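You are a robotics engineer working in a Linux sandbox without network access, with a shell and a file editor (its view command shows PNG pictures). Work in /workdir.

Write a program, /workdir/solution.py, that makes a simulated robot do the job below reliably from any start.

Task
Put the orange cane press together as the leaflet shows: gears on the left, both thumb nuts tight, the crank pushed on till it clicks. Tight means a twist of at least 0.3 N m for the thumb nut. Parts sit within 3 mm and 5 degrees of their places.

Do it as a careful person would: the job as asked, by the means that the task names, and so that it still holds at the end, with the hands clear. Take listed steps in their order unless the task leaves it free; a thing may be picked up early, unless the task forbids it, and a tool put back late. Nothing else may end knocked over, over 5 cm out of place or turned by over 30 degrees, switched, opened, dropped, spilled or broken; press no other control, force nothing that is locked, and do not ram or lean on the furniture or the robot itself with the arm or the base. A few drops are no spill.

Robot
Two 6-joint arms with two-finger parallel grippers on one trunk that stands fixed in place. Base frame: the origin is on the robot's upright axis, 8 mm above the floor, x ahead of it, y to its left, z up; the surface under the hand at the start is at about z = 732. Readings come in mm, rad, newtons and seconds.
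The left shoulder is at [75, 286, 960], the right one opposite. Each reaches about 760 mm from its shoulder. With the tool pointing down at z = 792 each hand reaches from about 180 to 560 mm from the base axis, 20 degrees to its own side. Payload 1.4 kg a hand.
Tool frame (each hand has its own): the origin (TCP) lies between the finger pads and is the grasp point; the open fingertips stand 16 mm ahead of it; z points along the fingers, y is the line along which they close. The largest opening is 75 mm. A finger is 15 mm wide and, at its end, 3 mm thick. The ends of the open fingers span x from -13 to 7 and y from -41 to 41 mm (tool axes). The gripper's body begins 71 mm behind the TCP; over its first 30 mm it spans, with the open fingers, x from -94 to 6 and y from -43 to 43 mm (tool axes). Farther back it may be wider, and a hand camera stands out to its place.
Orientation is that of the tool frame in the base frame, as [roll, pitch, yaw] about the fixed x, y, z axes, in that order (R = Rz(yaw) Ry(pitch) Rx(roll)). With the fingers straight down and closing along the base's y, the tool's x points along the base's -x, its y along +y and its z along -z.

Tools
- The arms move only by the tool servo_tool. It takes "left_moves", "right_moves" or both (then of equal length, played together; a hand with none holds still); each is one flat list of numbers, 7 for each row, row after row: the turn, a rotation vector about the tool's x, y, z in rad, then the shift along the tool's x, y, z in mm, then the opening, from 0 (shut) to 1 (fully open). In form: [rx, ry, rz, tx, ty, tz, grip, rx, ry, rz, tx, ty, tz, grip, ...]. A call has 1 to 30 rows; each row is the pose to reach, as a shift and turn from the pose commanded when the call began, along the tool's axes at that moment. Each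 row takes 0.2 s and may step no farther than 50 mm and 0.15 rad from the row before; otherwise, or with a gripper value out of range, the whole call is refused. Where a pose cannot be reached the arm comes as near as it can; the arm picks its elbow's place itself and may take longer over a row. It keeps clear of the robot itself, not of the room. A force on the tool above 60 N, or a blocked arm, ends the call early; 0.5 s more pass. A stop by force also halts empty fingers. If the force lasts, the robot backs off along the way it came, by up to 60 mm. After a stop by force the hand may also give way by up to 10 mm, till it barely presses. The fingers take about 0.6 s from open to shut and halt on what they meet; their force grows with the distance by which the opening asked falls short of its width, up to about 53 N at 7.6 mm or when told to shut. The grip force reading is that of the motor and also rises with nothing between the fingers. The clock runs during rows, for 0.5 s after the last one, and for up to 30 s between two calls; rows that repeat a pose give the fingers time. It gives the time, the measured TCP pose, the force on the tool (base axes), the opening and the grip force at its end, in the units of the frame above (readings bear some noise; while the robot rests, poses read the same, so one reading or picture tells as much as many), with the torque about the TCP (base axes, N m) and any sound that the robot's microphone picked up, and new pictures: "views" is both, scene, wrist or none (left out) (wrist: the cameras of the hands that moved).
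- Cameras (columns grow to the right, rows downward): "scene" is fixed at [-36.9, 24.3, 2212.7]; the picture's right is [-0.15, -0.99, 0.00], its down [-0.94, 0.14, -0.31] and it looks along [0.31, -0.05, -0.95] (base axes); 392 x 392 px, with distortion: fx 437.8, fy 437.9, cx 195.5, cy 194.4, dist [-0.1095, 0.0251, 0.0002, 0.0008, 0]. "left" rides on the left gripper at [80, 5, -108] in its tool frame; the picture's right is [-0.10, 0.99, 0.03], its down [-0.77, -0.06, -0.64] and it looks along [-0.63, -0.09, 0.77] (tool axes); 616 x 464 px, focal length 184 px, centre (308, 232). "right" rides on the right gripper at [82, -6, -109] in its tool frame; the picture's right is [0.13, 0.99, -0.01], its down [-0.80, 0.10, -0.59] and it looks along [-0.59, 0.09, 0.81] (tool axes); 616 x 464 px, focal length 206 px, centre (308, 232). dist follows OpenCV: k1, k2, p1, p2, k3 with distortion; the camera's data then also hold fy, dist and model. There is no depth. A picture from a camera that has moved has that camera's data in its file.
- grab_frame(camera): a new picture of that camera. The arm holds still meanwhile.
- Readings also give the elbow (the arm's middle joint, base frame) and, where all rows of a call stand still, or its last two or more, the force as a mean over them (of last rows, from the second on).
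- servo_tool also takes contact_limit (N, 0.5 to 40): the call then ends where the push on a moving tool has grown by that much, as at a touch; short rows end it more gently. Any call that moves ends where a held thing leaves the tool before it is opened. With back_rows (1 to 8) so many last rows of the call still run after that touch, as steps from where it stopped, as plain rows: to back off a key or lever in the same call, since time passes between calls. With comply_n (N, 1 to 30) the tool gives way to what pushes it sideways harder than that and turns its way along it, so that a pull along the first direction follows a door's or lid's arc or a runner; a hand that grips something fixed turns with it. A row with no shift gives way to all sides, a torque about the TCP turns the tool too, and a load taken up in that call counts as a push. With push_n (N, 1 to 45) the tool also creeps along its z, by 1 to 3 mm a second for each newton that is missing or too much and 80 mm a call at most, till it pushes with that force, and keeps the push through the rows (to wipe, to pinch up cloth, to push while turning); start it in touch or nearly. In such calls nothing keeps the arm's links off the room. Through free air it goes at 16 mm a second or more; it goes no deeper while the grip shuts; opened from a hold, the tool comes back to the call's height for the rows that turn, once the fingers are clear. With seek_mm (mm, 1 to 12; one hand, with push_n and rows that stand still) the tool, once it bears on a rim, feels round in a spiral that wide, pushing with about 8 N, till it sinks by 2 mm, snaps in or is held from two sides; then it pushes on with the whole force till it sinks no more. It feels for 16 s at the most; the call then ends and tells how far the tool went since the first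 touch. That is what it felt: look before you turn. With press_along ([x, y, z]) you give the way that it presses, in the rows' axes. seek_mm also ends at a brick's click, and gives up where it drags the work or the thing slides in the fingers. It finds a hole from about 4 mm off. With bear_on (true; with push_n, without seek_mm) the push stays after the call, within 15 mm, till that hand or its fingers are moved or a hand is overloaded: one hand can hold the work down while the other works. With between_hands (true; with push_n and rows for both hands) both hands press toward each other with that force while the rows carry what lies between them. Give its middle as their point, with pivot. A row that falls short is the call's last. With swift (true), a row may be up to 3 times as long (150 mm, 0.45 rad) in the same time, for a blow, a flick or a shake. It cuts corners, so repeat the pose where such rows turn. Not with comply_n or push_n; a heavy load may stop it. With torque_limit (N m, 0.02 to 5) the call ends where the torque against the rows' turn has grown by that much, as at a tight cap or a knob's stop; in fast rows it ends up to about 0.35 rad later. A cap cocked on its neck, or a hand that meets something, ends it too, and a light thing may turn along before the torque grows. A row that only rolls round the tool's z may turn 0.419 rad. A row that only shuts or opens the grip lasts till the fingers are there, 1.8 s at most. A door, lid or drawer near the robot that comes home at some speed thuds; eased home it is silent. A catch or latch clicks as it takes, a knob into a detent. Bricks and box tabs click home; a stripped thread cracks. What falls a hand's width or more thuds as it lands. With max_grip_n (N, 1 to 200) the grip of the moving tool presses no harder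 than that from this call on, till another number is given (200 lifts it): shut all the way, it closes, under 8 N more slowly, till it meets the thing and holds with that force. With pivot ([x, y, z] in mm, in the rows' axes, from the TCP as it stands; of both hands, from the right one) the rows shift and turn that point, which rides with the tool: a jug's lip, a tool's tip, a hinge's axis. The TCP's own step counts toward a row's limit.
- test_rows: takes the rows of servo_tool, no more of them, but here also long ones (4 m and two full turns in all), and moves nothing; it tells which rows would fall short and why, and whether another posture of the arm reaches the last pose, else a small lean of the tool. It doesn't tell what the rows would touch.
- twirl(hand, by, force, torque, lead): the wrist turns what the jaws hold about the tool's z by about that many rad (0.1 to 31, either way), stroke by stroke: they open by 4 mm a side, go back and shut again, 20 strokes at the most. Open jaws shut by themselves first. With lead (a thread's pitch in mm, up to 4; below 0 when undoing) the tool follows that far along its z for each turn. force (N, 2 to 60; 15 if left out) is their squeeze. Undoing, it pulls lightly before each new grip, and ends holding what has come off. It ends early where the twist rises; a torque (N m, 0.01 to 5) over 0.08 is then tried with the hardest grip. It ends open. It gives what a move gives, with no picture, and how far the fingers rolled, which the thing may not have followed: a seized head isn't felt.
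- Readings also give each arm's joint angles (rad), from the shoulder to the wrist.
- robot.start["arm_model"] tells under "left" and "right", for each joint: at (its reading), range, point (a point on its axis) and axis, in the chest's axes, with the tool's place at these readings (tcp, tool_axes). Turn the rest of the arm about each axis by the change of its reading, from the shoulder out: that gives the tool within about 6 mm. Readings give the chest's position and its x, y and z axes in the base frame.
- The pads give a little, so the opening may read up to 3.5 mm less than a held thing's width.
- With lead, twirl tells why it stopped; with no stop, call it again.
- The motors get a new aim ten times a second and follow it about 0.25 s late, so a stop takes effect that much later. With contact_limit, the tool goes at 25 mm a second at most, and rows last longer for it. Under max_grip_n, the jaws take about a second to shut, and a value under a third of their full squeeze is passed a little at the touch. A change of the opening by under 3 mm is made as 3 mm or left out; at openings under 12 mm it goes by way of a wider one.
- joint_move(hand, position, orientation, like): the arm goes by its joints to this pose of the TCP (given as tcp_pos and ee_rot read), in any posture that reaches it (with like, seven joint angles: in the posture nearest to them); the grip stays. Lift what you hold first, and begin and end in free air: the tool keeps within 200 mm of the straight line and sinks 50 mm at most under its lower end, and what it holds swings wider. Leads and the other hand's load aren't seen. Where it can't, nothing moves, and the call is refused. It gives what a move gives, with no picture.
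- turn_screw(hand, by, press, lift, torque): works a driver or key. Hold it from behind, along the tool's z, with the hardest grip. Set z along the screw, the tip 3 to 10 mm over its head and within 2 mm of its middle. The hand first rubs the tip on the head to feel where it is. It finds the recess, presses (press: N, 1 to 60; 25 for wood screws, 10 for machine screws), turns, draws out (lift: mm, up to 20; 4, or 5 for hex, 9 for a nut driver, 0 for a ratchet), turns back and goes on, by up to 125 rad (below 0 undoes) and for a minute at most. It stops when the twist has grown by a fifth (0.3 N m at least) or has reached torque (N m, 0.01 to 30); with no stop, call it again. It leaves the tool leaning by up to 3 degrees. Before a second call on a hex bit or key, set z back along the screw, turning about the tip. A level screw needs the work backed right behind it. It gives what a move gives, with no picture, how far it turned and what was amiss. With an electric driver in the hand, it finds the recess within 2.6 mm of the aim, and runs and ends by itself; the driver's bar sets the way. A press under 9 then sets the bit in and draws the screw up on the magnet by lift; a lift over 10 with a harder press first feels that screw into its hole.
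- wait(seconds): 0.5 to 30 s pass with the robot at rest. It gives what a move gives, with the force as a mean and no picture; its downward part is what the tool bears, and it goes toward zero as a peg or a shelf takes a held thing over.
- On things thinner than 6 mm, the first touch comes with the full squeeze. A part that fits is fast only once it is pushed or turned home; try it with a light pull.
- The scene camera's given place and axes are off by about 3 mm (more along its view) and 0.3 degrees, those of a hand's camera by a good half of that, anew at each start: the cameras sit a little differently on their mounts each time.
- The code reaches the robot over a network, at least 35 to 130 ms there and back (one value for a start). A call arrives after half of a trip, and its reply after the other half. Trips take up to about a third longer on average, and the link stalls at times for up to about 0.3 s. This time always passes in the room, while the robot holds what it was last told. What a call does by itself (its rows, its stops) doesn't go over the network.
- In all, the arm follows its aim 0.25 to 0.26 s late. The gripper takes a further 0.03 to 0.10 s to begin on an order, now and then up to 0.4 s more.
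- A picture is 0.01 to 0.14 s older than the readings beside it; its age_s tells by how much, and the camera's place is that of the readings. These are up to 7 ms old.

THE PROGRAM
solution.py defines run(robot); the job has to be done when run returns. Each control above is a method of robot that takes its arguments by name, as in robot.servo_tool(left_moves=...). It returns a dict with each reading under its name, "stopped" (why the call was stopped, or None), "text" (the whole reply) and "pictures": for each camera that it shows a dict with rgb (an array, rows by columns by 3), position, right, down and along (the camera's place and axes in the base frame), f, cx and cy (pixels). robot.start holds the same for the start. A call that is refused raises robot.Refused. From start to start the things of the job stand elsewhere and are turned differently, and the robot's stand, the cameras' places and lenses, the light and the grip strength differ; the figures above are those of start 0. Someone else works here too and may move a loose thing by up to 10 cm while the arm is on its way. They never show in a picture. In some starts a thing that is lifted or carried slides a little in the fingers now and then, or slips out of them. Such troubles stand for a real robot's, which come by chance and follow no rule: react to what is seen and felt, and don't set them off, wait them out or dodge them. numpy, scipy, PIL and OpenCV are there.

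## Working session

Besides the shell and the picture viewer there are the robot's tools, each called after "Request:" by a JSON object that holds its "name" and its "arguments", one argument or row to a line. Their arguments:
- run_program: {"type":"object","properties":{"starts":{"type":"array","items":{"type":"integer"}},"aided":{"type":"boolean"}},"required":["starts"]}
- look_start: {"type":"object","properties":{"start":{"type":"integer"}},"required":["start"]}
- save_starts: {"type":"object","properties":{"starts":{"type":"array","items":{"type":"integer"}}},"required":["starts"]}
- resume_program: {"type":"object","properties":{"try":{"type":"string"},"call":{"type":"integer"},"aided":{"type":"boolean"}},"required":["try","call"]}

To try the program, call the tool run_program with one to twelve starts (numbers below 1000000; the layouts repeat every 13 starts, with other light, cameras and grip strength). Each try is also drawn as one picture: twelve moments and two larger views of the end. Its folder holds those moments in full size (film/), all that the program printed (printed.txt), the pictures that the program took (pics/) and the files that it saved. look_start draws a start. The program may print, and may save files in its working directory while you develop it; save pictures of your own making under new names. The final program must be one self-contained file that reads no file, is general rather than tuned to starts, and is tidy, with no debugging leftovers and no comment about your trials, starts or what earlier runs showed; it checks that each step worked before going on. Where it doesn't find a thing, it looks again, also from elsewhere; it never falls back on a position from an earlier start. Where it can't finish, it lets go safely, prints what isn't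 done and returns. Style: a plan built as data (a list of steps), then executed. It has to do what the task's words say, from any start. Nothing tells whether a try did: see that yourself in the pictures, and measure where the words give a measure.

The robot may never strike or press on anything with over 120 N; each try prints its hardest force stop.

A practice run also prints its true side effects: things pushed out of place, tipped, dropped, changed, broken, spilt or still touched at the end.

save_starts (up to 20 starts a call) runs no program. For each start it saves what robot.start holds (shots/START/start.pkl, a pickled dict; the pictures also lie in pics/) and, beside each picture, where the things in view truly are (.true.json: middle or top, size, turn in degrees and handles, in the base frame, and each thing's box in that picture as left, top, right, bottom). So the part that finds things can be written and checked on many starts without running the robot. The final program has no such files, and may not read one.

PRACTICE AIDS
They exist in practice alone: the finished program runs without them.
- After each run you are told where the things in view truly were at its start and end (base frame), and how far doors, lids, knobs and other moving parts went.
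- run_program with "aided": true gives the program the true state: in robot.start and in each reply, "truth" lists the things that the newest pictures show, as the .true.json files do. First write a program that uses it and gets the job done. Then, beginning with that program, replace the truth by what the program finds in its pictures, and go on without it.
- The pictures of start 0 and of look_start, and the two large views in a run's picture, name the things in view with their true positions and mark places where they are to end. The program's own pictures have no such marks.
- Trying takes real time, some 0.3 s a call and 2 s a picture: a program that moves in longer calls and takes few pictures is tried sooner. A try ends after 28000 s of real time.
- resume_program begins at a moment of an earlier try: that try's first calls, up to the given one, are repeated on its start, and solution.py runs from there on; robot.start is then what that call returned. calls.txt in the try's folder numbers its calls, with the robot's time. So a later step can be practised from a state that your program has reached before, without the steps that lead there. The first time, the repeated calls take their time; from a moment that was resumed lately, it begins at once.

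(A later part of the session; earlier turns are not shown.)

```bash
cd /workdir && cat src/p8_*.py src/p4_*.py
```

```text
# ------------------------------------------------------------------------------------- planning

FAR = 25
HAND_OVER_COST = 4.0
STROKE_STEP = 7.5 * DEG
PARKED = (-70, 290, 1040, 15)


def stance(side, inwards, radius, height, tilt):
    """Joint angles for a tool place that is given round the arm's own base, in degrees and mm."""
    azimuth = SIDES[side] * inwards * DEG
    x, y, _ = arm_base(side) + radius * turn("z", azimuth)[:3, 0]
    return inverse(side, tool_pose((x, y, height), azimuth, tilt * DEG))


def gap(a, A, b, B):
    """The clearance between two shapes at their poses, up to FAR."""
    least = FAR
    for shape, other, T in ((a, b, inv(B) @ A), (b, a, inv(A) @ B)):
        points = apply(T, shape.skin)
        points = points[((points > other.low - FAR) & (points < other.high + FAR)).all(1)]
        if len(points):
            least = min(least, other.distance(points).min())
    return least


def cheapest(costs, toll, patience=40, best=np.inf):
    """About the least sum of cost and toll below `best`, and its index. Tolls are never negative and dear to work out."""
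    choice = None
    for flat in np.argsort(costs, axis=None)[:patience]:
        index = np.unravel_index(flat, costs.shape)
        if costs[index] >= best - 0.3:
            break
        total = costs[index] + toll(*index)
        if total < best:
            best, choice = total, index
    return best, choice


def raised(T, way):
    return shift(*np.moveaxis(way, -1, 0)) @ T


def way_out(tool, length=60):
    """The way by which a tool leaves a thing on the table: half upwards, half backwards."""
    return length * unit(Z - tool[..., :3, 2])


class Room:
    """What an arm has to keep clear of while the other one is parked, or at the postures `beside` it."""

    def __init__(self, world, hand, ignored=None, beside=None):
        self.hand, self.floor, self.tolls = hand, origin(world.table.pose())[2], {}
        self.load = [(thing.kind.bulk, inv(hand.pose()) @ world.body(thing)) for thing in world.things if thing.carrier is hand]
        self.obstacles = [(SHELF, np.eye(4))] + [(thing.kind.bulk, world.body(thing)) for thing in world.things
                                                 if thing.carrier is not hand and thing is not ignored]
        self.obstacles += [body for q in beside or [stance(hand.partner.side, *PARKED)] for body in hand.partner.bodies(q, FULL_OPENING)]
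        corners = [apply(T, shape.corners) for shape, T in self.obstacles]
        self.low, self.high = np.array([c.min(0) for c in corners]), np.array([c.max(0) for c in corners])

    def clearance(self, bodies):
        """The least gap between these bodies and any obstacle, and their height over the table."""
        least, lowest = FAR, np.inf
        for shape, T in bodies:
            corners = apply(T, shape.corners)
            lowest = min(lowest, corners[:, 2].min())
            for i in np.flatnonzero(((corners.max(0) > self.low - FAR) & (corners.min(0) < self.high + FAR)).all(1)):
                if least > 0:
                    least = min(least, gap(shape, T, *self.obstacles[i]))
        return least, lowest - self.floor

    def strain(self, tools, ways):
        """The cost of standing at these tool poses and at the ends of their ways; infinite out of reach."""
        hand, ways = self.hand, np.broadcast_to(ways, origin(tools).shape)
        cost = np.full(tools.shape[:-2], np.inf)
        lens = origin(tools @ hand.bracket.value)
        able = (tools[..., 2, 2] < -0.3) & (lens[..., 2] > self.floor + 22) & (norm(origin(tools) - arm_base(hand.side)) < 770)
        if able.any():
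            spare = np.minimum(*(leeway(hand.joints(T, 1)) for T in (tools[able], raised(tools[able], ways[able]))))
            cost[able] = np.where(spare > 0.035, 0.06 / spare, np.inf) + 14 * (1 + tools[able][:, 2, 2])**2
            for T in hand.tried:
                cost[able] += 3 * np.exp(-np.square((tools[able] - T) / (0.6, 0.6, 0.6, 50)).sum((1, 2)))
        return cost

    def crowding(self, tool, way, opening):
        """The cost of how close the arm comes to things on a straight way; infinite if it touches."""
        key = np.r_[tool[:3, :3].ravel() * 50, origin(tool), way, opening].round().astype(int).tobytes()
        if key not in self.tolls:
            least = FAR
            for q in self.hand.joints(raised(tool, way * np.linspace(0, 1, 2 + int(norm(way) / 25))[:, None])):
                if least > 1:
                    clear, height = self.clearance(self.hand.bodies(q, opening))
                    least = min(least, clear, 4 * height)
            self.tolls[key] = 8 / min(least, 12) - 8 / 12 if least > 1 else np.inf
        return self.tolls[key]

    def freedom(self, q, opening):
        tool = self.hand.pose(q)
        clear, height = self.clearance(self.hand.bodies(q, opening) + [(shape, tool @ T) for shape, T in self.load])
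        return min(clear, height / 3)

    def escapes(self, q):
        """Postures above or behind q, for a route to pass."""
        T = forward(self.hand.side, q)
        near = [q] + [inverse(self.hand.side, raised(T, way)) for way in (50 * Z, 110 * Z, -60 * T[:3, 2], -130 * T[:3, 2])]
        found = np.array([p - (0, lift, 0, 0, 0, 0) for p in near for lift in (0, 0.12, 0.3, 0.55)])[1:]
        return found[leeway(found) > 0.02]

    def route(self, goal, opening):
        """Joint waypoints from where the arm is to the goal, clear of everything."""
        ends = np.array([self.hand.q, goal])
        nodes = np.vstack([ends, *map(self.escapes, ends)])
        at_ends = np.array([self.freedom(q, opening) for q in ends])

        def passable(q):
            allowed = (np.minimum(at_ends - 1.5, 0.7 * at_ends) + 0.1 * norm((q - ends) * LEVERS)).min()
            return self.freedom(q, opening) > min(allowed, FAR - 3)

        nodes = nodes[[passable(q) for q in nodes]]
        lengths = norm((nodes[:, None] - nodes) * LEVERS) + 20
        tested = set()
        while True:
            total, before = dijkstra(lengths, indices=1, return_predecessors=True)
            if np.isinf(total[0]):
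                raise Setback("there is no clear way for the arm")
            way = [0]
            while way[-1] != 1:
                a, b = way[-1], before[way[-1]]
                if (a, b) not in tested and not all(map(passable, np.linspace(nodes[a], nodes[b], 2 + int(lengths[a, b] / 22))[1:-1])):
                    lengths[a, b] = lengths[b, a] = np.inf
                    break
                tested.add((a, b))
                way.append(b)
            else:
                return nodes[way[1:]]


def insight(shape, eye, bodies):
    """How sharply the edges seen from an eye fix the pose of a shape. Eye and bodies are given in its frame."""
    edges = shape.edges_seen(eye, 100)
    edges = edges[in_sight(eye, edges[:, 0], bodies)]
    rays = edges[:, 0] - eye
    across = np.cross(rays, edges[:, 1])
    slope = np.c_[unit(across), np.cross(edges[:, 0] - shape.centre, unit(across)) / shape.radius]
    return slope.T * (5e6 * edges[:, 4, 2] * norm(across) / norm(rays)**4) @ slope


def best_view(world, hand, thing, beside=None):
    """The tool pose from which a hand's camera adds most to what the other hand's camera sees of a thing."""
    room, shape, body = Room(world, hand, beside=beside), thing.kind.shape, world.body(thing)
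    middle = apply(body, [shape.centre])[0]
    bearing = math.atan2(*(middle - arm_base(hand.side))[1::-1])
    aside, above, far = grid(np.arange(-100, 101, 20) * DEG, np.array([8, 25, 45, 65]) * DEG, (130, 170, 220, 290, 380))
    eyes = middle + origin(turn("z", bearing + aside) @ turn("y", above) @ shift(-far))
    aside, tilt, roll = grid((-0.5, 0, 0.5), (0.1, 0.45, 0.8), np.arange(-1.5, 1.6, 0.5))
    attitudes = tool_pose((0, 0, 0), bearing + aside, tilt, roll)
    tools = raised(attitudes, eyes[:, None] - origin(attitudes @ hand.lens))
    middles = apply(inv(tools), [middle]).reshape(-1, 3)
    framed = (unit(apply(inv(hand.lens), middles))[:, 2] > 0.8) & ~gripper_shape(FULL_OPENING).hides(origin(hand.lens), middles, 15)
    costs = np.where(framed.reshape(len(eyes), -1), room.strain(tools, 0 * Z) / 3, np.inf)
    others = [(other.kind.shape, world.body(other)) for other in world.things if other is not thing]
    others = [(other, inv(body) @ T, 0.5) for other, T in others + hand.partner.bodies(hand.partner.q, hand.partner.width) * bool(beside)]
    known = np.eye(6) / 25 + 0.2 * bool(beside) * insight(shape, origin(inv(body) @ hand.partner.pose() @ hand.partner.lens), ())
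    for i in np.flatnonzero(np.isfinite(costs.min(1))):
        costs[i] += 3 * math.log(np.trace(inv(known + insight(shape, apply(inv(body), eyes[i:i + 1])[0], others))))
    _, choice = cheapest(costs, lambda *i: np.inf if room.freedom(hand.joints(tools[i]), FULL_OPENING) < FAR - 1 else 0, 2000)
    if choice is None:
        raise Setback(f"the {thing.kind.name} cannot be looked at")
    return tools[choice]


def best_stroke(world, seat, nut):
    """The hand and its tool poses, in the frame of a nut's seat, for the easiest clockwise stroke about the stud."""
    holds = world.sized(np.array([T for T, _, _ in grips((0, 0, 13), ALONG_Y, NUT_WIDTH)]))
    tools = turn("z", -STROKE_STEP * np.arange(72)) @ holds[:, None]
    rooms = [Room(world, hand, nut) for hand in world.arms]
    strains = np.array([room.strain(seat @ tools, 14 * Z) for room in rooms])
    counts = np.arange(5, 26, 4)
    costs = np.array([[strains[..., first:first + count].mean(-1) + 60 / count for first in range(48)] for count in counts])

    def toll(length, first, h, hold):
        return max(rooms[h].crowding(seat @ tool, 0 * Z, NUT_WIDTH + 16) for tool in tools[hold, first:first + counts[length]:2]) / 2

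    _, choice = cheapest(costs, toll, 1500)
    if choice is None:
        raise Setback("the nut cannot be turned")
    length, first, h, hold = choice
    return world.arms[h], tools[hold, first:first + counts[length]]


def best_pull(world, thing):
    """The hand, the tool pose with its shut fingertips on the thing, and the way by which to drag the thing nearer."""
    body, shape = world.body(thing), thing.kind.shape
    rooms = [Room(world, hand, thing) for hand in world.arms]
    middle = apply(body, [shape.centre])[0]
    points = apply(body, shape.faces[0][shape.faces[1] @ body[2, :3] > 0.7])
    which, tilt, roll = grid(np.arange(len(points)), np.arange(20, 70, 8) * DEG, np.arange(-90, 91, 45) * DEG)
    tools, ways, costs = [], [], []
    for room in rooms:
        bearing = math.atan2(*(middle - arm_base(room.hand.side))[1::-1])
        aside, length = grid(np.arange(-60, 61, 15) * DEG, (40, 60, 80))
        pulls = -length[:, None] * turn("z", bearing + aside)[:, :3, 0]
        clear = np.array([room.clearance([(thing.kind.bulk, raised(body, pull * part)) for part in (0.4, 0.7, 1)])[0] for pull in pulls])
        safe = sample(depth_in(world.table_top & (AREA_X > 270)), cell(middle + pulls)[None])[0] > 40
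        gains = np.where(safe & (clear > 4), length * np.cos(aside) + 3 * clear, -np.inf)
        tools.append(tool_pose(points[which].T, bearing, tilt, roll) @ shift(z=-2 * PAD))
        ways.append(pulls[gains.argmax()])
        costs.append(room.strain(tools[-1], 40 * Z) + 6 * (norm(points[which] - middle) / shape.radius)**2 - gains.max() / 20)

    def toll(h, i):
        if gap(gripper_shape(0), raised(tools[h][i], 7 * Z), shape, body) < 2:
            return np.inf
        return rooms[h].crowding(tools[h][i], ways[h], 0)

    _, choice = cheapest(np.array(costs), toll, 600)
    if choice is None:
        raise Setback(f"the {thing.kind.name} is out of reach")
    return world.arms[choice[0]], tools[choice[0]][choice[1]], ways[choice[0]]


def free_spots(world, thing):
    """Poses for a thing on bare table in front of the robot, and what each costs."""
    kind, bare = thing.kind, world.table_top & (world.trust == 1)
    for other in world.things:
        if other is not thing:
            plan = cell(apply(world.body(other), other.kind.bulk.corners))
            cv2.fillConvexPoly(bare, cv2.convexHull(plan.round().astype(np.int32)), 0)
    x, y, yaw = grid(np.arange(280, 620, 20), np.arange(-440, 450, 20), np.arange(0, 360, 30) * DEG)
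    poses, prices = [], []
    for rest in map(world.sized, kind.falls if kind in (GREEN, BLUE) else kind.rests):
        places = shift(x, y) @ turn("z", yaw) @ shift(*-apply(rest, [kind.shape.centre])[0, :2]) @ rest
        spare = sample(depth_in(bare), cell(apply(places, kind.bulk.skin[::4]))).min(1)
        costs = np.where(spare > 15, 35 / np.clip(spare, 1, 70), np.inf) + np.hypot(x - 380, y) / 300
        for _ in range(100):
            i = costs.argmin()
            poses.append(world.table.pose() @ places[i])
            prices.append(costs[i])
            costs[(np.hypot(x - x[i], y - y[i]) < 85) & (yaw == yaw[i])] = np.inf
    return np.array(poses), np.array(prices)


def opening_for(width):
    return min(width + 18, FULL_OPENING)


class Planner:
    """Chooses hands, grips and, where need be, spots to set a thing down on its way to a step's seat.

    `lying` is what it should cost to finish by each hand, from each spot, with each grip.
    """

    def __init__(self, world, step):
        self.world, self.step = world, step
        poses, widths, self.grip_costs = map(np.array, zip(*step.kind.grips))
        self.grips, self.widths = world.sized(poses), widths * world.scale
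        self.rooms = self.seat_costs = self.spots = self.lying = None

    def best_seat(self, room, grip, width):
        """The cost and the number of the easiest release."""
        step, frame = self.step, self.world.frame.pose()
        ways = (step.entry + step.hover - step.drops)[:, None] * self.world.scale * (frame[:3, :3] @ step.direction)
        tools = frame @ self.world.sized(step.releases) @ grip
        return cheapest(step.drops / 20 + room.strain(tools, ways), lambda i: room.crowding(tools[i], ways[i], width + 6))

    def prospects(self, thing):
        """What it should cost to finish once either hand holds the thing by each grip."""
        self.rooms = [Room(self.world, hand, thing) for hand in self.world.arms]
        if self.seat_costs is None or np.isinf(self.seat_costs).all():
            self.seat_costs = np.array([[self.best_seat(room, *grip)[0] for grip in zip(self.grips, self.widths)] for room in self.rooms])
        if np.isinf(self.seat_costs).all():
            raise Setback("the seat is out of reach")
        self.spots, prices = free_spots(self.world, thing)
        strains = np.array([room.strain(self.spots[:, None] @ self.grips, 45 * Z) for room in self.rooms])
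        held = self.seat_costs
        for _ in range(3):
            self.lying = (prices + HAND_OVER_COST)[:, None] + strains + (self.grip_costs + held)[:, None]
            held = np.minimum(self.seat_costs, (strains + self.lying.min((0, 2))[:, None]).min(1))
        return held

    def pick_toll(self, rooms, pose, h, g):
        tool = pose @ self.grips[g]
        return rooms[h].crowding(tool, way_out(tool), opening_for(self.widths[g]))

    def best_spot(self, room, grip, width, limit, patience):
        """The cost to finish by way of the best spot, if it is below the limit, and that spot's number."""
        tools, hoped = self.spots @ grip, self.lying.min((0, 2))

        def toll(i):
            crowding = room.crowding(tools[i], way_out(tools[i]), opening_for(width))
            if np.isinf(crowding):
                return crowding
            return crowding + cheapest(self.lying[:, i], functools.partial(self.pick_toll, self.rooms, self.spots[i]), 20)[0] - hoped[i]

        return cheapest(hoped + room.strain(tools, 45 * Z), toll, patience, limit)

    def best_grip(self, thing, favourites=()):
        """The hand, the grip and its width by which to pick the thing up, or None."""
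        held, tools = self.prospects(thing), thing.pose() @ self.grips
        rooms = [Room(self.world, hand) for hand in self.world.arms]
        strains = [room.strain(tools, way_out(tools)) + (room.hand not in favourites) / 2 for room in rooms]

        def toll(h, g):
            crowding = self.pick_toll(rooms, thing.pose(), h, g)
            if np.isinf(crowding):
                return crowding
            return crowding + self.best_spot(self.rooms[h], self.grips[g], self.widths[g], self.seat_costs[h, g], 8)[0] - held[h, g]

        _, choice = cheapest(held + self.grip_costs + strains, toll, 300)
        return choice and (self.world.arms[choice[0]], self.grips[choice[1]], self.widths[choice[1]])

    def best_place(self, thing):
        """Where the hand that holds the thing should put it: the number of a release, or else a pose on the table."""
        self.prospects(thing)
        hand, grip = thing.carrier, inv(thing.place.value)
        room = self.rooms[self.world.arms.index(hand)]
        seat_cost, seat = self.best_seat(room, grip, hand.width)
        _, spot = self.best_spot(room, grip, hand.width, seat_cost - 2, 100)
        if spot:
            return None, self.spots[spot]
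        if not seat:
            raise Setback(f"there is no place to put the {thing.kind.name}")
        self.seat_costs = None
        return seat[0], None
# ----------------------------------------------------------------------------- kinds of things

PAD = 8
LEANS = np.arange(-55, 56, 5) * DEG
ALL_ROUND = np.r_[LEANS, np.arange(60, 301, 15) * DEG]


def grips(point, closing, width, leans=LEANS, cost=0.0, half=(0, 0, 0)):
    """(tool pose, width, cost) for each lean about the y of `closing`, with the camera on either side.

    The middle of the pads lies at the point, or by `half` out from it towards the hand.
    """
    poses = closing @ turn("y", leans) @ POINTING_DOWN
    poses = shift(*(point - poses[:, :3, 2] * half).T) @ poses @ shift(z=-PAD)
    return [(T @ turn("z", flip), width, cost) for T in poses for flip in (0, math.pi)]


ALONG_Y, ALONG_X = np.eye(4), turn("z", math.pi / 2)


@dataclass(eq=False)
class Kind:
    """`bulk` is the shape to keep clear of and `period` the range of turns on the table that look different.

    `rests` are the usual ways to lie there, `falls` the others.
    """
    name: str
    shape: Shape
    grips: list = ()
    bulk: Shape = None
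    period: float = math.pi
    rests: tuple = (np.eye(4),)
    falls: tuple = ()
    scaled: bool = True
    weight: float = 0.2
    balance: tuple = (0, 0, 10)

    def __post_init__(self):
        self.bulk = self.bulk or self.shape


def bearing_kind(name, colour, weight, height, cradle_up, cradle_down):
    middle = np.array([0, 0, height / 2])
    holds = (grips(middle, ALONG_Y, 25, ALL_ROUND, 0.3, (10, 0, max(height / 2 - 10.5, 2.5)))
             + grips(middle, ALONG_Y, 25, ALL_ROUND, 0.0, (5, 0, max(height / 2 - 16, 0.5)))
             + grips(middle, ALONG_X, 40, ALL_ROUND, 2.0, (0, 0, max(height / 2 - 14, 1.5))))
    falls = [shift(z=12.5) @ turn("x", side * math.pi / 2) @ shift(*-middle) for side in (1, -1)]
    falls += [shift(z=20) @ turn("y", side * math.pi / 2) @ shift(*-middle) for side in (1, -1)]
    falls += [shift(z=height) @ turn("y", math.pi)] * (cradle_up != cradle_down)
    return Kind(name, bearing_shape(colour, height, cradle_up, cradle_down), holds,
                dark_shape(6, box(20, 12.5, (0, height))), falls=tuple(falls), weight=weight)


def roller_kind(colour, end):
    holds = [grip for roll in (-15, -8, 0, 8, 15) for y, cost in ((-14, 0.8), (6, 0.0), (24, 0.5)) for grip in
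             grips((0, y, 0), turn("y", roll * DEG) @ ALONG_X, 44, LEANS[1::2], cost + (roll / 10)**2, abs(roll) / 6)]
    holds += grips((0, 80.5, 0), ALONG_Y, 12, LEANS[1::2], 6.0, 16.5)
    bulk = dark_shape(8, *(lathe([(a, r), (b, r)], "y", sides=8) for a, b, r in ((-44, 44, 23), (-end, 75, 6.5), (74, 87, 27))))
    return Kind(colour + " gear roller", Shape(roller_solids(colour, end), 3), holds, bulk, 2 * math.pi,
                (shift(z=REST_AXIS),), (shift(z=23.5),), weight=4.8, balance=(0, 6, 0))


def pan_kind():
    holds = [grip for side in (-1, 1) for along in (-15, 0, 15) for grip in
             grips((side * 54, along, 16.5), ALONG_X, 2, cost=abs(along) / 40) + grips((along, side * 46, 16.5), ALONG_Y, 2, cost=abs(along) / 40)]
    return Kind("juice pan", pan_shape(), holds, weight=1.6)


def plate_kind():
    holds = [grip for y in (-13, 0, 13) for grip in grips((0, y, 19.5), ALONG_X, 15.5, cost=abs(y) / 8)]
    return Kind("top plate", plate_shape(), holds + grips((0, 0, 20.5), ALONG_Y, 43, cost=1.0), weight=2.0)


def nut_kind():
    holds = [grip for yaw in np.arange(0, math.pi, 15 * DEG) for grip in grips((0, 0, 12.5), turn("z", yaw), NUT_WIDTH, LEANS[1::2])]
    return Kind("thumb nut", nut_shape(), holds, period=0.0)


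def crank_kind():
    holds = [grip for z, cost in ((-23, 0.0), (-30, 0.8), (-45, 2.5)) for grip in grips((0, -24, z), ALONG_Y, 8, np.arange(0, 360, 7.5) * DEG, cost)]
    rests = tuple(shift(z=12) @ turn("y", side * math.pi / 2) for side in (1, -1))
    return Kind("crank", crank_shape(), holds, None, 2 * math.pi, rests, weight=1.5, balance=(0, -28, -36))


FRAME = Kind("frame", frame_shape())
LEAFLET = Kind("leaflet", Shape([("print", prism([(-95, 0), (53, 265), (96, 0)], "y", (-210, 210)))], 8), scaled=False)
REST = Kind("roller rest", Shape(rest_solids(), 3), scaled=False)
GREEN, BLUE = roller_kind("green", GREEN_END), roller_kind("blue", BLUE_END)
PAN, PLATE, NUT, CRANK = pan_kind(), plate_kind(), nut_kind(), crank_kind()
BRASS = bearing_kind("brass bearing", "yellow", 1.0, BRASS_HEIGHT, 1, 0)
WHITE = bearing_kind("white bearing", "white", 0.5, WHITE_HEIGHT, 1, 1)
BLACK = bearing_kind("black bearing", "dark", 0.4, BLACK_HEIGHT, 0, 1)
ON_THE_TABLE = (NUT, NUT, PLATE, GREEN, BLUE, PAN, BLACK, BLACK, CRANK, BRASS, BRASS, WHITE, WHITE)
```

```bash
cd /workdir && cat src/p2_*.py src/p6_*.py
```

```text
# --------------------------------------------------------------------------------- solid models

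def box(x, y, z):
    """Corners of a box; a single number stands for the range from minus to plus that much."""
    return np.stack(grid(*[(-r, r) if np.isscalar(r) else r for r in (x, y, z)]), -1).astype(float)


def prism(outline, axis, span):
    return np.array([np.insert(np.array(p, float), "xyz".index(axis), s) for s in span for p in outline])


def lathe(profile, axis, centre=(0, 0), sides=24):
    """Corners of a turned solid; the profile lists (place along the axis, radius)."""
    angles = (np.arange(sides) + 0.5) * 2 * math.pi / sides
    circle = np.c_[np.cos(angles), np.sin(angles)]
    return np.vstack([prism(circle * r + centre, axis, [s]) for s, r in profile])


class Shape:
    """A union of convex solids, each given as (colour, corners), with samples of its edges and faces."""

    def __init__(self, solids, step=2.5, holes=()):
        self.colours = [colour for colour, _ in solids]
        self.hulls = [ConvexHull(corners) for _, corners in solids]
        self.step, self.holes = step, holes
        planes = [h.equations[np.unique(h.equations.round(4), axis=0, return_index=True)[1]] for h in self.hulls]
        self.planes = np.vstack(planes).astype(np.float32)
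        self.first_plane = np.cumsum([0] + [len(p) for p in planes[:-1]])
        self.corners = np.vstack([h.points for h in self.hulls])
        self.low, self.high = self.corners.min(0), self.corners.max(0)
        self.centre = (self.low + self.high) / 2
        self.radius = norm(self.corners - self.centre).max()

    def distance(self, points):
        """A lower bound of each point's distance from the shape; below zero inside."""
        heights = self.planes[:, :3] @ points.astype(np.float32).T + self.planes[:, 3:]
        return np.min([part.max(0) for part in np.split(heights, self.first_plane[1:])], 0)

    def hides(self, eye, points, grown=-0.1):
        """Which points lie behind the shape, or in it, as seen from the eye."""
        height = (self.planes[:, :3] @ eye + self.planes[:, 3] - grown).astype(np.float32)
        climb = (points - eye).astype(np.float32) @ self.planes[:, :3].T
        climb[np.abs(climb) < 1e-6] = 1e-6
        crossing = -height / climb
        enters = np.maximum.reduceat(np.where(climb < 0, crossing, 0), self.first_plane, axis=1)
        leaves = np.minimum.reduceat(np.where(climb > 0, crossing, 1), self.first_plane, axis=1)
        return (enters < leaves).any(1)

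    def edges(self):
        """Pieces of the union's edges: middle, extent, both faces' normals, and (sharp, slack, weight)."""
        rows = []
        for colour, hull in zip(self.colours, self.hulls):
            normals = hull.equations[:, :3]
            for (i, k), j in np.ndenumerate(hull.neighbors):
                if j > i and normals[i] @ normals[j] < 0.9999:
                    a, b = hull.points[np.delete(hull.simplices[i], k)]
                    n = max(1, round(norm(b - a) / self.step))
                    marks = (normals[i] @ normals[j] < 0.8, EDGE_SLACK.get(colour, 0.0), 0)
                    rows += [(a + (b - a) * (t + 0.5) / n, (b - a) / n, normals[i], normals[j], marks) for t in range(n)]
        rows = np.array(rows)
        p, n1, n2 = rows[:, 0], rows[:, 2], rows[:, 3]
        cos = (n1 * n2).sum(1, keepdims=True)
        along1, along2 = unit(n1 * cos - n2), unit(n2 * cos - n1)
        covered1, covered2, goes_on1, goes_on2, buried = (self.distance(p + probe) < 0 for probe in (
            0.15 * n1 + 0.3 * along1, 0.15 * n2 + 0.3 * along2,
            -0.02 * n1 - 0.3 * along1, -0.02 * n2 - 0.3 * along2, 0.2 * unit(n1 + n2)))
        rows = rows[np.where(covered1 ^ covered2, buried | ~np.where(covered1, goes_on2, goes_on1),
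                             ~(covered1 | buried | goes_on1 | goes_on2))]
        for centre, radius, facing in self.holes:
            rim = lathe([(centre[2], radius)], "z", centre[:2], 16)
            extent = (np.roll(rim, -1, 0) - np.roll(rim, 1, 0)) / 2
            rows = np.vstack([rows, np.stack(np.broadcast_arrays(rim, extent, facing * Z, facing * Z, X), 1)])
        return rows

    def faces(self):
        """Points spread evenly over the surface, their normals and their colours."""
        triangles = np.vstack([h.points[h.simplices] for h in self.hulls])
        normals = np.vstack([h.equations[:, :3] for h in self.hulls])
        colours = np.repeat(self.colours, [len(h.simplices) for h in self.hulls])
        area = np.cumsum(norm(np.cross(triangles[:, 1] - triangles[:, 0], triangles[:, 2] - triangles[:, 0])))
        which = np.searchsorted(area, np.linspace(0, area[-1], 500, endpoint=False))
        points = np.einsum("nk,nkc->nc", np.random.default_rng(0).dirichlet([1, 1, 1], 500), triangles[which])
        outside = self.distance(points + 0.2 * normals[which]) > 0
        return points[outside], normals[which[outside]], colours[which[outside]]

    def skin(self):
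        """Points that stand for the shape in tests of clearance."""
        points = np.vstack([self.corners, self.edges[:, 0], self.faces[0]])
        return points[np.unique(np.round(points / max(4, self.step)), axis=0, return_index=True)[1]]

    def edges_seen(self, eye, most):
        rows = self.edges.copy()
        front1, front2 = (((eye - rows[:, 0]) * rows[:, k]).sum(1) > 0 for k in (2, 3))
        rows[:, 4, 2] = np.where(front1 ^ front2, 1.0, 0.35) / (1 + (200 * rows[:, 4, 1] / norm(eye - rows[:, 0]))**4)
        rows = rows[(front1 ^ front2) | (front1 & (rows[:, 4, 0] > 0))]
        stride = len(rows) // most + 1
        rows = rows[::stride] * np.array([1, stride, 1, 1, 1])[:, None]
        return rows[~self.hides(eye, rows[:, 0])]

    def faces_seen(self, eye, most):
        """Points on the faces in sight, how squarely they are seen and their colours."""
        points, normals, colours = self.faces
        squarely = (unit(eye - points) * normals).sum(1)
        i = np.flatnonzero((squarely > 0.15) & ~np.isin(colours, PLAIN))
        i = i[::len(i) // most + 1]
        i = i[~self.hides(eye, points[i])]
        return points[i], squarely[i], colours[i]


# Sizes of the press at scale 1. Its x points away from the robot and its y to the gears' side.
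PLAIN = ("steel", "fluted")
EDGE_SLACK = {"green": 1.2, "blue": 1.2, "fluted": 0.4}
BASE_TOP, SLOT_FOOT, POST_TOP, STUD_TOP = 12, 46.5, 150, 175.3
CHEEK_Y, STUD_X = 58, 29
BRASS_HEIGHT, WHITE_HEIGHT, BLACK_HEIGHT = 22, 46.2, 33.8
GREEN_AXIS = SLOT_FOOT + BRASS_HEIGHT
BLUE_AXIS = GREEN_AXIS + WHITE_HEIGHT
GREEN_END, BLUE_END = 72, 99
PLATE_THICKNESS, NUT_HEIGHT, NUT_WIDTH, HUB_LENGTH = 8, 17, 29, 20
THREAD_LENGTH, THREAD_PITCH = 8.4, 1.25
REST_AXIS, REST_SPACING = 32.5, 36.5


def frame_shape():
    solids = [("warm", box(72, 100, (1, BASE_TOP)))]
    for side in (-1, 1):
        cheek = (side * (CHEEK_Y - 7.5), side * (CHEEK_Y + 7.5))
        foot = [(-55, BASE_TOP), (55, BASE_TOP), (41.7, SLOT_FOOT), (-41.7, SLOT_FOOT)]
        post = np.array([(14.7, SLOT_FOOT), (41.7, SLOT_FOOT), (41.7, POST_TOP), (16.3, POST_TOP), (14.7, POST_TOP - 3)])
        solids += [("warm", prism(outline, "y", cheek)) for outline in (foot, post, post * (-1, 1))]
        solids += [("steel", lathe([(POST_TOP, 4), (STUD_TOP, 4)], "z", (-side * STUD_X, side * CHEEK_Y), 12)),
                   ("warm", box((side * 58.4, side * 62), 29, (BASE_TOP, 17)))]
    return Shape(solids, 3)


def bearing_shape(colour, height, cradle_up, cradle_down):
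    solids = []
    cradle = [(0, 6.5), (3.4, 5.4), (5.9, 3.0), (8.4, 0), (14, 0)]
    for side in (-1, 1):
        solids += [box((side * 14, side * 20), (y * 8.6, y * 12.5), (0, height)) for y in (-1, 1)]
        for piece in zip(cradle, cradle[1:]):
            outline = [(side * x, z) for x, depth in piece for z in (cradle_down * depth, height - cradle_up * depth)]
            solids.append(prism(outline, "y", (-12.5, 12.5)))
    return Shape([(colour, solid) for solid in solids], 1.5)


def roller_solids(colour, end, at=(0, 0)):
    return [("fluted", lathe([(-44, 19), (-41, 22), (41, 22), (44, 19)], "y", at, 20)),
            ("steel", lathe([(-end, 5), (1 - end, 6), (87.5, 6)], "y", at, 16)),
            (colour, lathe([(74.5, 23.5), (86.5, 23.5)], "y", at, 20))]


def rest_solids():
    rails = [box((x + side * 16.5, x + side * 22.5), 38, (8, 18)) for x in (-REST_SPACING, REST_SPACING) for side in (-1, 1)]
    return [("warm", solid) for solid in [box(68.5, 45.5, (0, 8))] + rails]


def pan_shape():
    def rim(inset):
        arc = (48, 40) + (7 - inset) * np.array([(1, 0), (0.71, 0.71), (0, 1)])
        return np.vstack([arc, arc[::-1] * (-1, 1), -arc, arc[::-1] * (1, -1)])

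    outer, inner = rim(0), rim(2)
    walls = [prism([outer[k - 1], outer[k], inner[k], inner[k - 1]], "z", (0, 24)) for k in range(12)]
    return Shape([("steel", solid) for solid in walls + [prism(inner, "z", (0, 2))]], 3)


def plate_shape():
    holes = [((side * STUD_X, -side * CHEEK_Y, PLATE_THICKNESS), 5.5, 1) for side in (-1, 1)]
    return Shape([("steel", box(43, 75, (0, PLATE_THICKNESS))), ("dark", box(7, 21.5, (PLATE_THICKNESS, 30)))], 3, holes)


def nut_shape():
    knob, collar = lathe([(5, 15), (NUT_HEIGHT, 15)], "z", sides=12), lathe([(0, 9), (5, 9)], "z", sides=12)
    return Shape([("red", knob), ("yellow", collar)], 2, [((0, 0, NUT_HEIGHT), 4.2, 1), ((0, 0, 0), 4.2, -1)])


def crank_shape():
    """The origin is the mouth of the hub; the arm hangs down."""
    arm = [(side * x, z) for side in (-1, 1) for x, z in ((7, 12), (12, 7), (12, -83), (7, -88))]
    return Shape([("steel", lathe([(0, 12), (-HUB_LENGTH, 12)], "y")),
                  ("steel", prism(arm, "y", (-HUB_LENGTH, -28))),
                  ("yellow", lathe([(-28, 7), (-36, 12), (-88, 12), (-92, 9)], "y", (0, -76), 16))], 2)


@functools.lru_cache(maxsize=None)
def gripper_shape(opening):
    """Fingers and gripper body in the tool frame, at an opening in whole mm."""
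    solids = [box((-84, -4), 43, (-84, -69)), box((-92, -4), opening / 2 + 24, (-71, -58)),
              box((-94, -70), 16, (-104, -71)), lathe([(-84, 29), (-190, 29)], "z", (-44, 0), 12)]
    tip, neck, root = [(-3, 2, 16), (4, 2, 16)], [(6, 8, -12), (-26, 8, -12)], [(-50, 17, -36), (-50, 24, -58)]
    for side in (-1, 1):
        for piece in (tip + neck, neck + root + [(6, 24, -58)], root + [(-92, 24, -55), (-92, 24, -58)]):
            solids.append(np.array([(x, side * (opening / 2 + y), z) for x, thick, z in piece for y in (0, thick)]))
    return Shape([("dark", solid) for solid in solids], 7)


def dark_shape(step, *solids):
    return Shape([("dark", solid) for solid in solids], step)


LINK_SHAPES = (dark_shape(30, box(38, 42, (-35, 300))),
               dark_shape(25, box((-35, 60), 45, (-35, 90)), box((0, 275), 32, (28, 92))),
               dark_shape(15, box((-30, 105), 36, (-32, 40)), box((40, 108), 32, (40, 100))))
SHELF = dark_shape(50, box((-140, 178), 450, (804, 878)), lathe([(862, 45), (2000, 45)], "z", (-60, 0), 8))
# ------------------------------------------------------------------------------------ the world

UNSEEN, LIKELY, SURE = -1.0, 0.36, 0.55
CELL = 4
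AREA_X, AREA_Y = np.meshgrid(np.arange(120, 1040, CELL), np.arange(-700, 700, CELL), indexing="ij")
TABLE_MIDDLE = dark_shape(50, box((260, 760), 480, (-1, 0)))


def overall(ratings):
    return np.mean([rating for rating in ratings if rating > UNSEEN] or UNSEEN)


def depth_in(region):
    """How far each cell lies inside the region."""
    return CELL * cv2.distanceTransform(region.astype(np.uint8), cv2.DIST_L2, 5)


def around(T, radius):
    return np.hypot(AREA_X - T[0, 3], AREA_Y - T[1, 3]) < radius


def cell(points):
    """Column and row of points in the maps of the table."""
    return (points[..., 1::-1] - (AREA_Y[0, 0], AREA_X[0, 0])) / CELL


def stencil(points):
    """A filter that answers where the plan of these points is filled and its surroundings are not."""
    half = int(np.abs(points[:, :2]).max() / CELL) + 7
    cells = np.round(points[:, 1::-1] / CELL).astype(np.int32) + half
    filled = np.zeros((2 * half + 1,) * 2)
    filled[cells[:, 1], cells[:, 0]] = 1
    around = np.abs(depth_in(1 - cv2.fillConvexPoly(0 * filled, cv2.convexHull(cells), 1)) - 14) < 7
    return filled / filled.sum() - 0.8 * around / around.sum()


class World:
    """All that is known of the table, the things on it and the arms."""

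    def __init__(self, belief, arms, scene_picture):
        self.belief, self.arms = belief, arms
        self.table = Table(belief)
        self.size = belief.add([1.0], spread(0.04))
        self.scene_camera = belief.add(camera_pose(scene_picture), twist_spread((2.5, 2.5, 5), 0.3 * DEG))
        self.things, self.frame = [], None
        self.table_top, self.trust = np.ones(AREA_X.shape, np.uint8), np.ones(AREA_X.shape)

    @property
    def scale(self):
        return self.size.value[0]

    def sized(self, T, power=1):
        """A pose of the design at the size of this press."""
        return scaling(self.scale**power) @ T @ scaling(self.scale**-power)

    def resize(self, kind):
        return scaling(self.scale if kind.scaled else 1)

    def body(self, thing):
        return thing.pose() @ self.resize(thing.kind)

    def scene_view(self, picture):
        stances = [(arm, arm.q, arm.width) for arm in self.arms]

        def blockers():
            return [(SHELF, np.eye(4), 5)] + [(shape, T, 10) for arm, q, width in stances for shape, T in arm.bodies(q, width)]

        return self.coloured(View(picture, lambda: self.scene_camera.value, [self.scene_camera], blockers))

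    def hand_view(self, arm, picture):
        return self.coloured(arm.view(picture))

    def coloured(self, view):
        view.learn_colours(view.cover([(TABLE_MIDDLE, self.table.pose())]) & self.open_pixels(view))
        return view

    def open_pixels(self, view):
        """The pixels that neither the robot nor a known thing fills."""
        bodies = [body[:2] for body in view.blockers()] + [(thing.kind.bulk, self.body(thing)) for thing in self.things]
        return 1 - cv2.dilate(view.cover(bodies), np.ones((3, 3)))

    def blockers(self, view, subject):
        return view.blockers() + [(thing.kind.shape, self.body(thing), 0.3) for thing in self.things if thing is not subject]

    def observe(self, view, thing, least=LIKELY):
        """Fits a thing to a view and gives the fit's rating. Learns from the fit if it is at least that good."""
        def in_camera():
            return inv(view.pose()) @ thing.pose()

        shape, C, resize = thing.kind.shape, in_camera(), scaling(self.scale)
        bodies = [(blocker, inv(view.pose()) @ T, margin) for blocker, T, margin in self.blockers(view, thing)]
        outline = Outline(view, shape, C @ resize, bodies, 250)
        if outline.share(C @ resize) < 0.12:
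            return UNSEEN
        slope = self.belief.slope(lambda: np.r_[untwist(inv(C) @ in_camera()), math.log(self.scale)],
                                  view.unknowns + thing.unknowns() + [self.size])
        prior = slope @ self.belief.covariance @ slope.T + spread([0.1 + 0.15 / outline.pixels_per_mm] * 3,
                                                                  [0.15 / shape.radius] * 3, 0.3 / shape.radius / outline.pixels_per_mm)
        rough = search(lambda v, mm: outline.rate(C @ twist(v) @ resize, blur_for(mm * outline.pixels_per_mm)),
                       prior[:6, :6], shape.radius)
        edges = Outline(view, shape, C @ twist(rough) @ resize, bodies, 900).edges * np.array([self.scale] * 2 + [1] * 3)[:, None]
        if len(edges) < 12:
            return UNSEEN
        change, posterior = fit_edges(view, edges, C, np.r_[rough, 0], prior)
        fitted = C @ twist(change[:6]) @ scaling(self.scale * (1 + change[6]))
        outline = Outline(view, shape, fitted, bodies, 400)
        if change @ inv(prior) @ change > 60 or not outline.share(fitted):
            return 0.0
        rating = outline.verdict(fitted)
        if rating >= least:
            self.belief.learn(slope, prior, change, posterior)
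        return rating

    def track(self, views, thing, slack):
        """Fits a thing that may have slid by some multiple of the slack; a larger one has to pay by a better rating."""
        start, best, found = self.belief.state(), UNSEEN, None
        for multiple, price in ((1, 0.0), (6, 0.035), (18, 0.07)):
            if multiple < 10 or best < SURE:
                self.belief.restore(start)
                self.belief.loosen(thing.place, multiple**2 * slack)
                ratings = [self.observe(view, thing, 0.4) for view in views]
                rating = overall(ratings) - price
                if rating > best:
                    best, found = rating, self.belief.state() if max(ratings) >= 0.4 else None
        self.belief.restore(found or start)
        return found is not None

    def top_view(self, views, masks, colour, height):
        """How much the views agree that the colour is there, for each cell at a height over the table."""
        cells = np.dstack([AREA_X, AREA_Y, np.full(AREA_X.shape, height)])
        total, count = 0.0, 0.3
        for view, mask in zip(views, masks):
            points = apply(inv(view.pose()) @ self.table.pose(), cells)
            uv = view.project(points)
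            seen = sample(mask, uv) * (points[..., 2] > 50)
            total += seen * (1 - view.colour("table", uv) if colour == "other" else 1 + view.colour(colour, uv)) / 2
            count += seen
        return total / count

    def find_table_top(self, views):
        """The table top is the largest patch of its grey with the gaps closed; the leaflet hides a corner."""
        grey = self.top_view(views, [self.open_pixels(view) for view in views], "table", 0) > 0.45
        grey = cv2.morphologyEx(grey.astype(np.uint8), cv2.MORPH_OPEN, np.ones((7, 7)))
        _, patches, sizes, _ = cv2.connectedComponentsWithStats(grey)
        largest = (patches == 1 + sizes[1:, cv2.CC_STAT_AREA].argmax()).astype(np.uint8)
        hull = cv2.fillConvexPoly(0 * largest, cv2.convexHull(cv2.findNonZero(largest)), 1)
        self.table_top = (depth_in(depth_in(1 - largest) < 150) > 160) & hull
        self.discover(views, LEAFLET, (depth_in(1 - self.table_top) > 40) & (AREA_X > origin(self.frame.pose())[0]))

    def likely_places(self, views, masks, kind, region, rests):
        """(merit, pose) pairs at which the plan of a thing matches the top views, best first."""
        found = []
        for rest in map(self.sized, rests):
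            shape, T = kind.shape, rest @ self.resize(kind)
            points, _, colours = shape.faces
            layers = [("other", shape.skin)] + [(name, points[colours == name]) for name in np.setdiff1d(colours, PLAIN)]
            layers = [(name, apply(T, points)[apply(T, points)[:, 2] < 60]) for name, points in layers]
            tops = [self.top_view(views, masks, name, points[:, 2].mean()) for name, points in layers]
            for yaw in np.arange(0, max(kind.period, 0.1), 15 * DEG) - kind.period / 2:
                merit = region * np.mean([cv2.filter2D(top, -1, stencil(apply(turn("z", yaw), points)))
                                          for top, (_, points) in zip(tops, layers)], 0)
                for _ in range(3):
                    i = np.unravel_index(merit.argmax(), merit.shape)
                    found.append((merit[i], shift(AREA_X[i], AREA_Y[i]) @ turn("z", yaw) @ rest))
                    merit[around(shift(AREA_X[i], AREA_Y[i]), 30)] = 0
        found.sort(key=lambda pair: -pair[0])
        return [pair for pair in found[:24] if pair[0] > max(0.6 * found[0][0], 0.05)]

    def rater(self, views, masks, kind, T):
        """A function that rates twists of the pose T, about the table's axes, in all views."""
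        shape, resize, seen = kind.shape, self.resize(kind), []
        for view, mask in zip(views, masks):
            to_camera = inv(view.pose()) @ self.table.pose()
            middle = apply(to_camera @ T, [shape.centre])
            if middle[0, 2] > 50 and (shape.radius > 150 or view.contains(view.project(middle))[0]):
                outline = Outline(view, shape, to_camera @ T @ resize, (), 100, mask)
                seen.append((outline, to_camera @ shift(*origin(T)), min(1, 2 * outline.pixels_per_mm)))
        rest = shift(*-origin(T)) @ T @ resize
        whole = 0.3 + sum(weight * (0.25 + 0.75 * outline.share(C @ rest)) for outline, C, weight in seen)

        def rate(twists, mm):
            return sum((weight * outline.rate(C @ twist(twists) @ rest, blur_for(mm * outline.pixels_per_mm))
                        for outline, C, weight in seen), np.zeros(len(twists))) / whole

        return rate

    def best_place(self, views, kind, region, rests):
        """The rating and the pose of what looks most like a thing of this kind that isn't known yet."""
        masks = [self.open_pixels(view) for view in views]
        slack = 3 + 0.04 * kind.shape.radius
        best, place = -1, None
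        for merit, T in self.likely_places(views, masks, kind, region, rests):
            T = displaced(T, search(self.rater(views, masks, kind, T), spread(slack, slack, 0, 0, 0, 0.1), kind.shape.radius, 60))
            rating = merit / 2 + self.rater(views, masks, kind, T)(np.zeros((1, 6)), 0)[0]
            if rating > best:
                best, place = rating, T
        return best, place

    def discover(self, views, kind, region, rests=None):
        rating, place = self.best_place(views, kind, region, rests or kind.rests)
        if rating <= 0.2:
            return None
        self.things.append(Thing(kind, self.table, self.belief.add(place, self.lying(place))))
        return self.things[-1]

    def locate(self, views, thing, places, covariance):
        """Fits a thing to the views at each of these places and keeps the best one; the first is favoured."""
        def tried(place, least=np.inf):
            self.belief.reset(thing.place, place, covariance(place))
            return overall([self.observe(view, thing, least) for view in views])

        ratings = [tried(place) + 0.06 * (k == 0) for k, place in enumerate(places)]
        return tried(places[np.argmax(ratings) if max(ratings) >= LIKELY else 0], LIKELY)

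    def confirm(self, view, thing):
        """Looks for a thing at its place and, if in doubt, around it. Gives the rating of the better find."""
        kind, old = thing.kind, thing.place.value
        self.belief.loosen(thing.place, self.lying(old, 3, 0.08))
        rating = self.observe(view, thing, SURE)
        if rating >= SURE:
            return rating
        self.things.remove(thing)
        places = [self.best_place([view], kind, around(old, 130), [rest])[1] for rest in kind.rests + kind.falls]
        self.things.append(thing)
        return self.locate([view], thing, [old] + [place for place in places if place is not None], self.lying)

    def loose_things(self):
        return [thing for thing in self.things if thing.kind.grips and thing.carrier is self.table]

    def forget(self, thing):
        self.things.remove(thing)
        self.belief.remove(thing.place)

    def hand_over(self, thing, carrier, place, covariance):
        thing.carrier = carrier
        self.belief.reset(thing.place, place, covariance)

    def find(self, kind):
        return [thing for thing in self.things if thing.kind is kind]

    def find_rest(self, views):
        """The rollers hide most of their rest, so it is looked for beside each of them."""
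        masks = [self.open_pixels(view) for view in views]
        places = [roller.place.value @ shift(side * REST_SPACING, 0, -roller.place.value[2, 3])
                  for roller in self.find(GREEN) + self.find(BLUE) for side in (-1, 1)]
        if places:
            place = max(places, key=lambda T: self.rater(views, masks, REST, T)(np.zeros((1, 6)), 8)[0])
            self.things.append(Thing(REST, self.table, self.belief.add(place, self.lying(place))))

    @staticmethod
    def lying(T, mm=5.0, rad=0.12):
        """Covariance of a thing that lies on the table at about the pose T."""
        return twist_spread((mm, mm, mm * (0.04 + 0.006 * T[2, 3])), (rad / 40, rad / 40, rad), inv(T) @ shift(*origin(T)))
```

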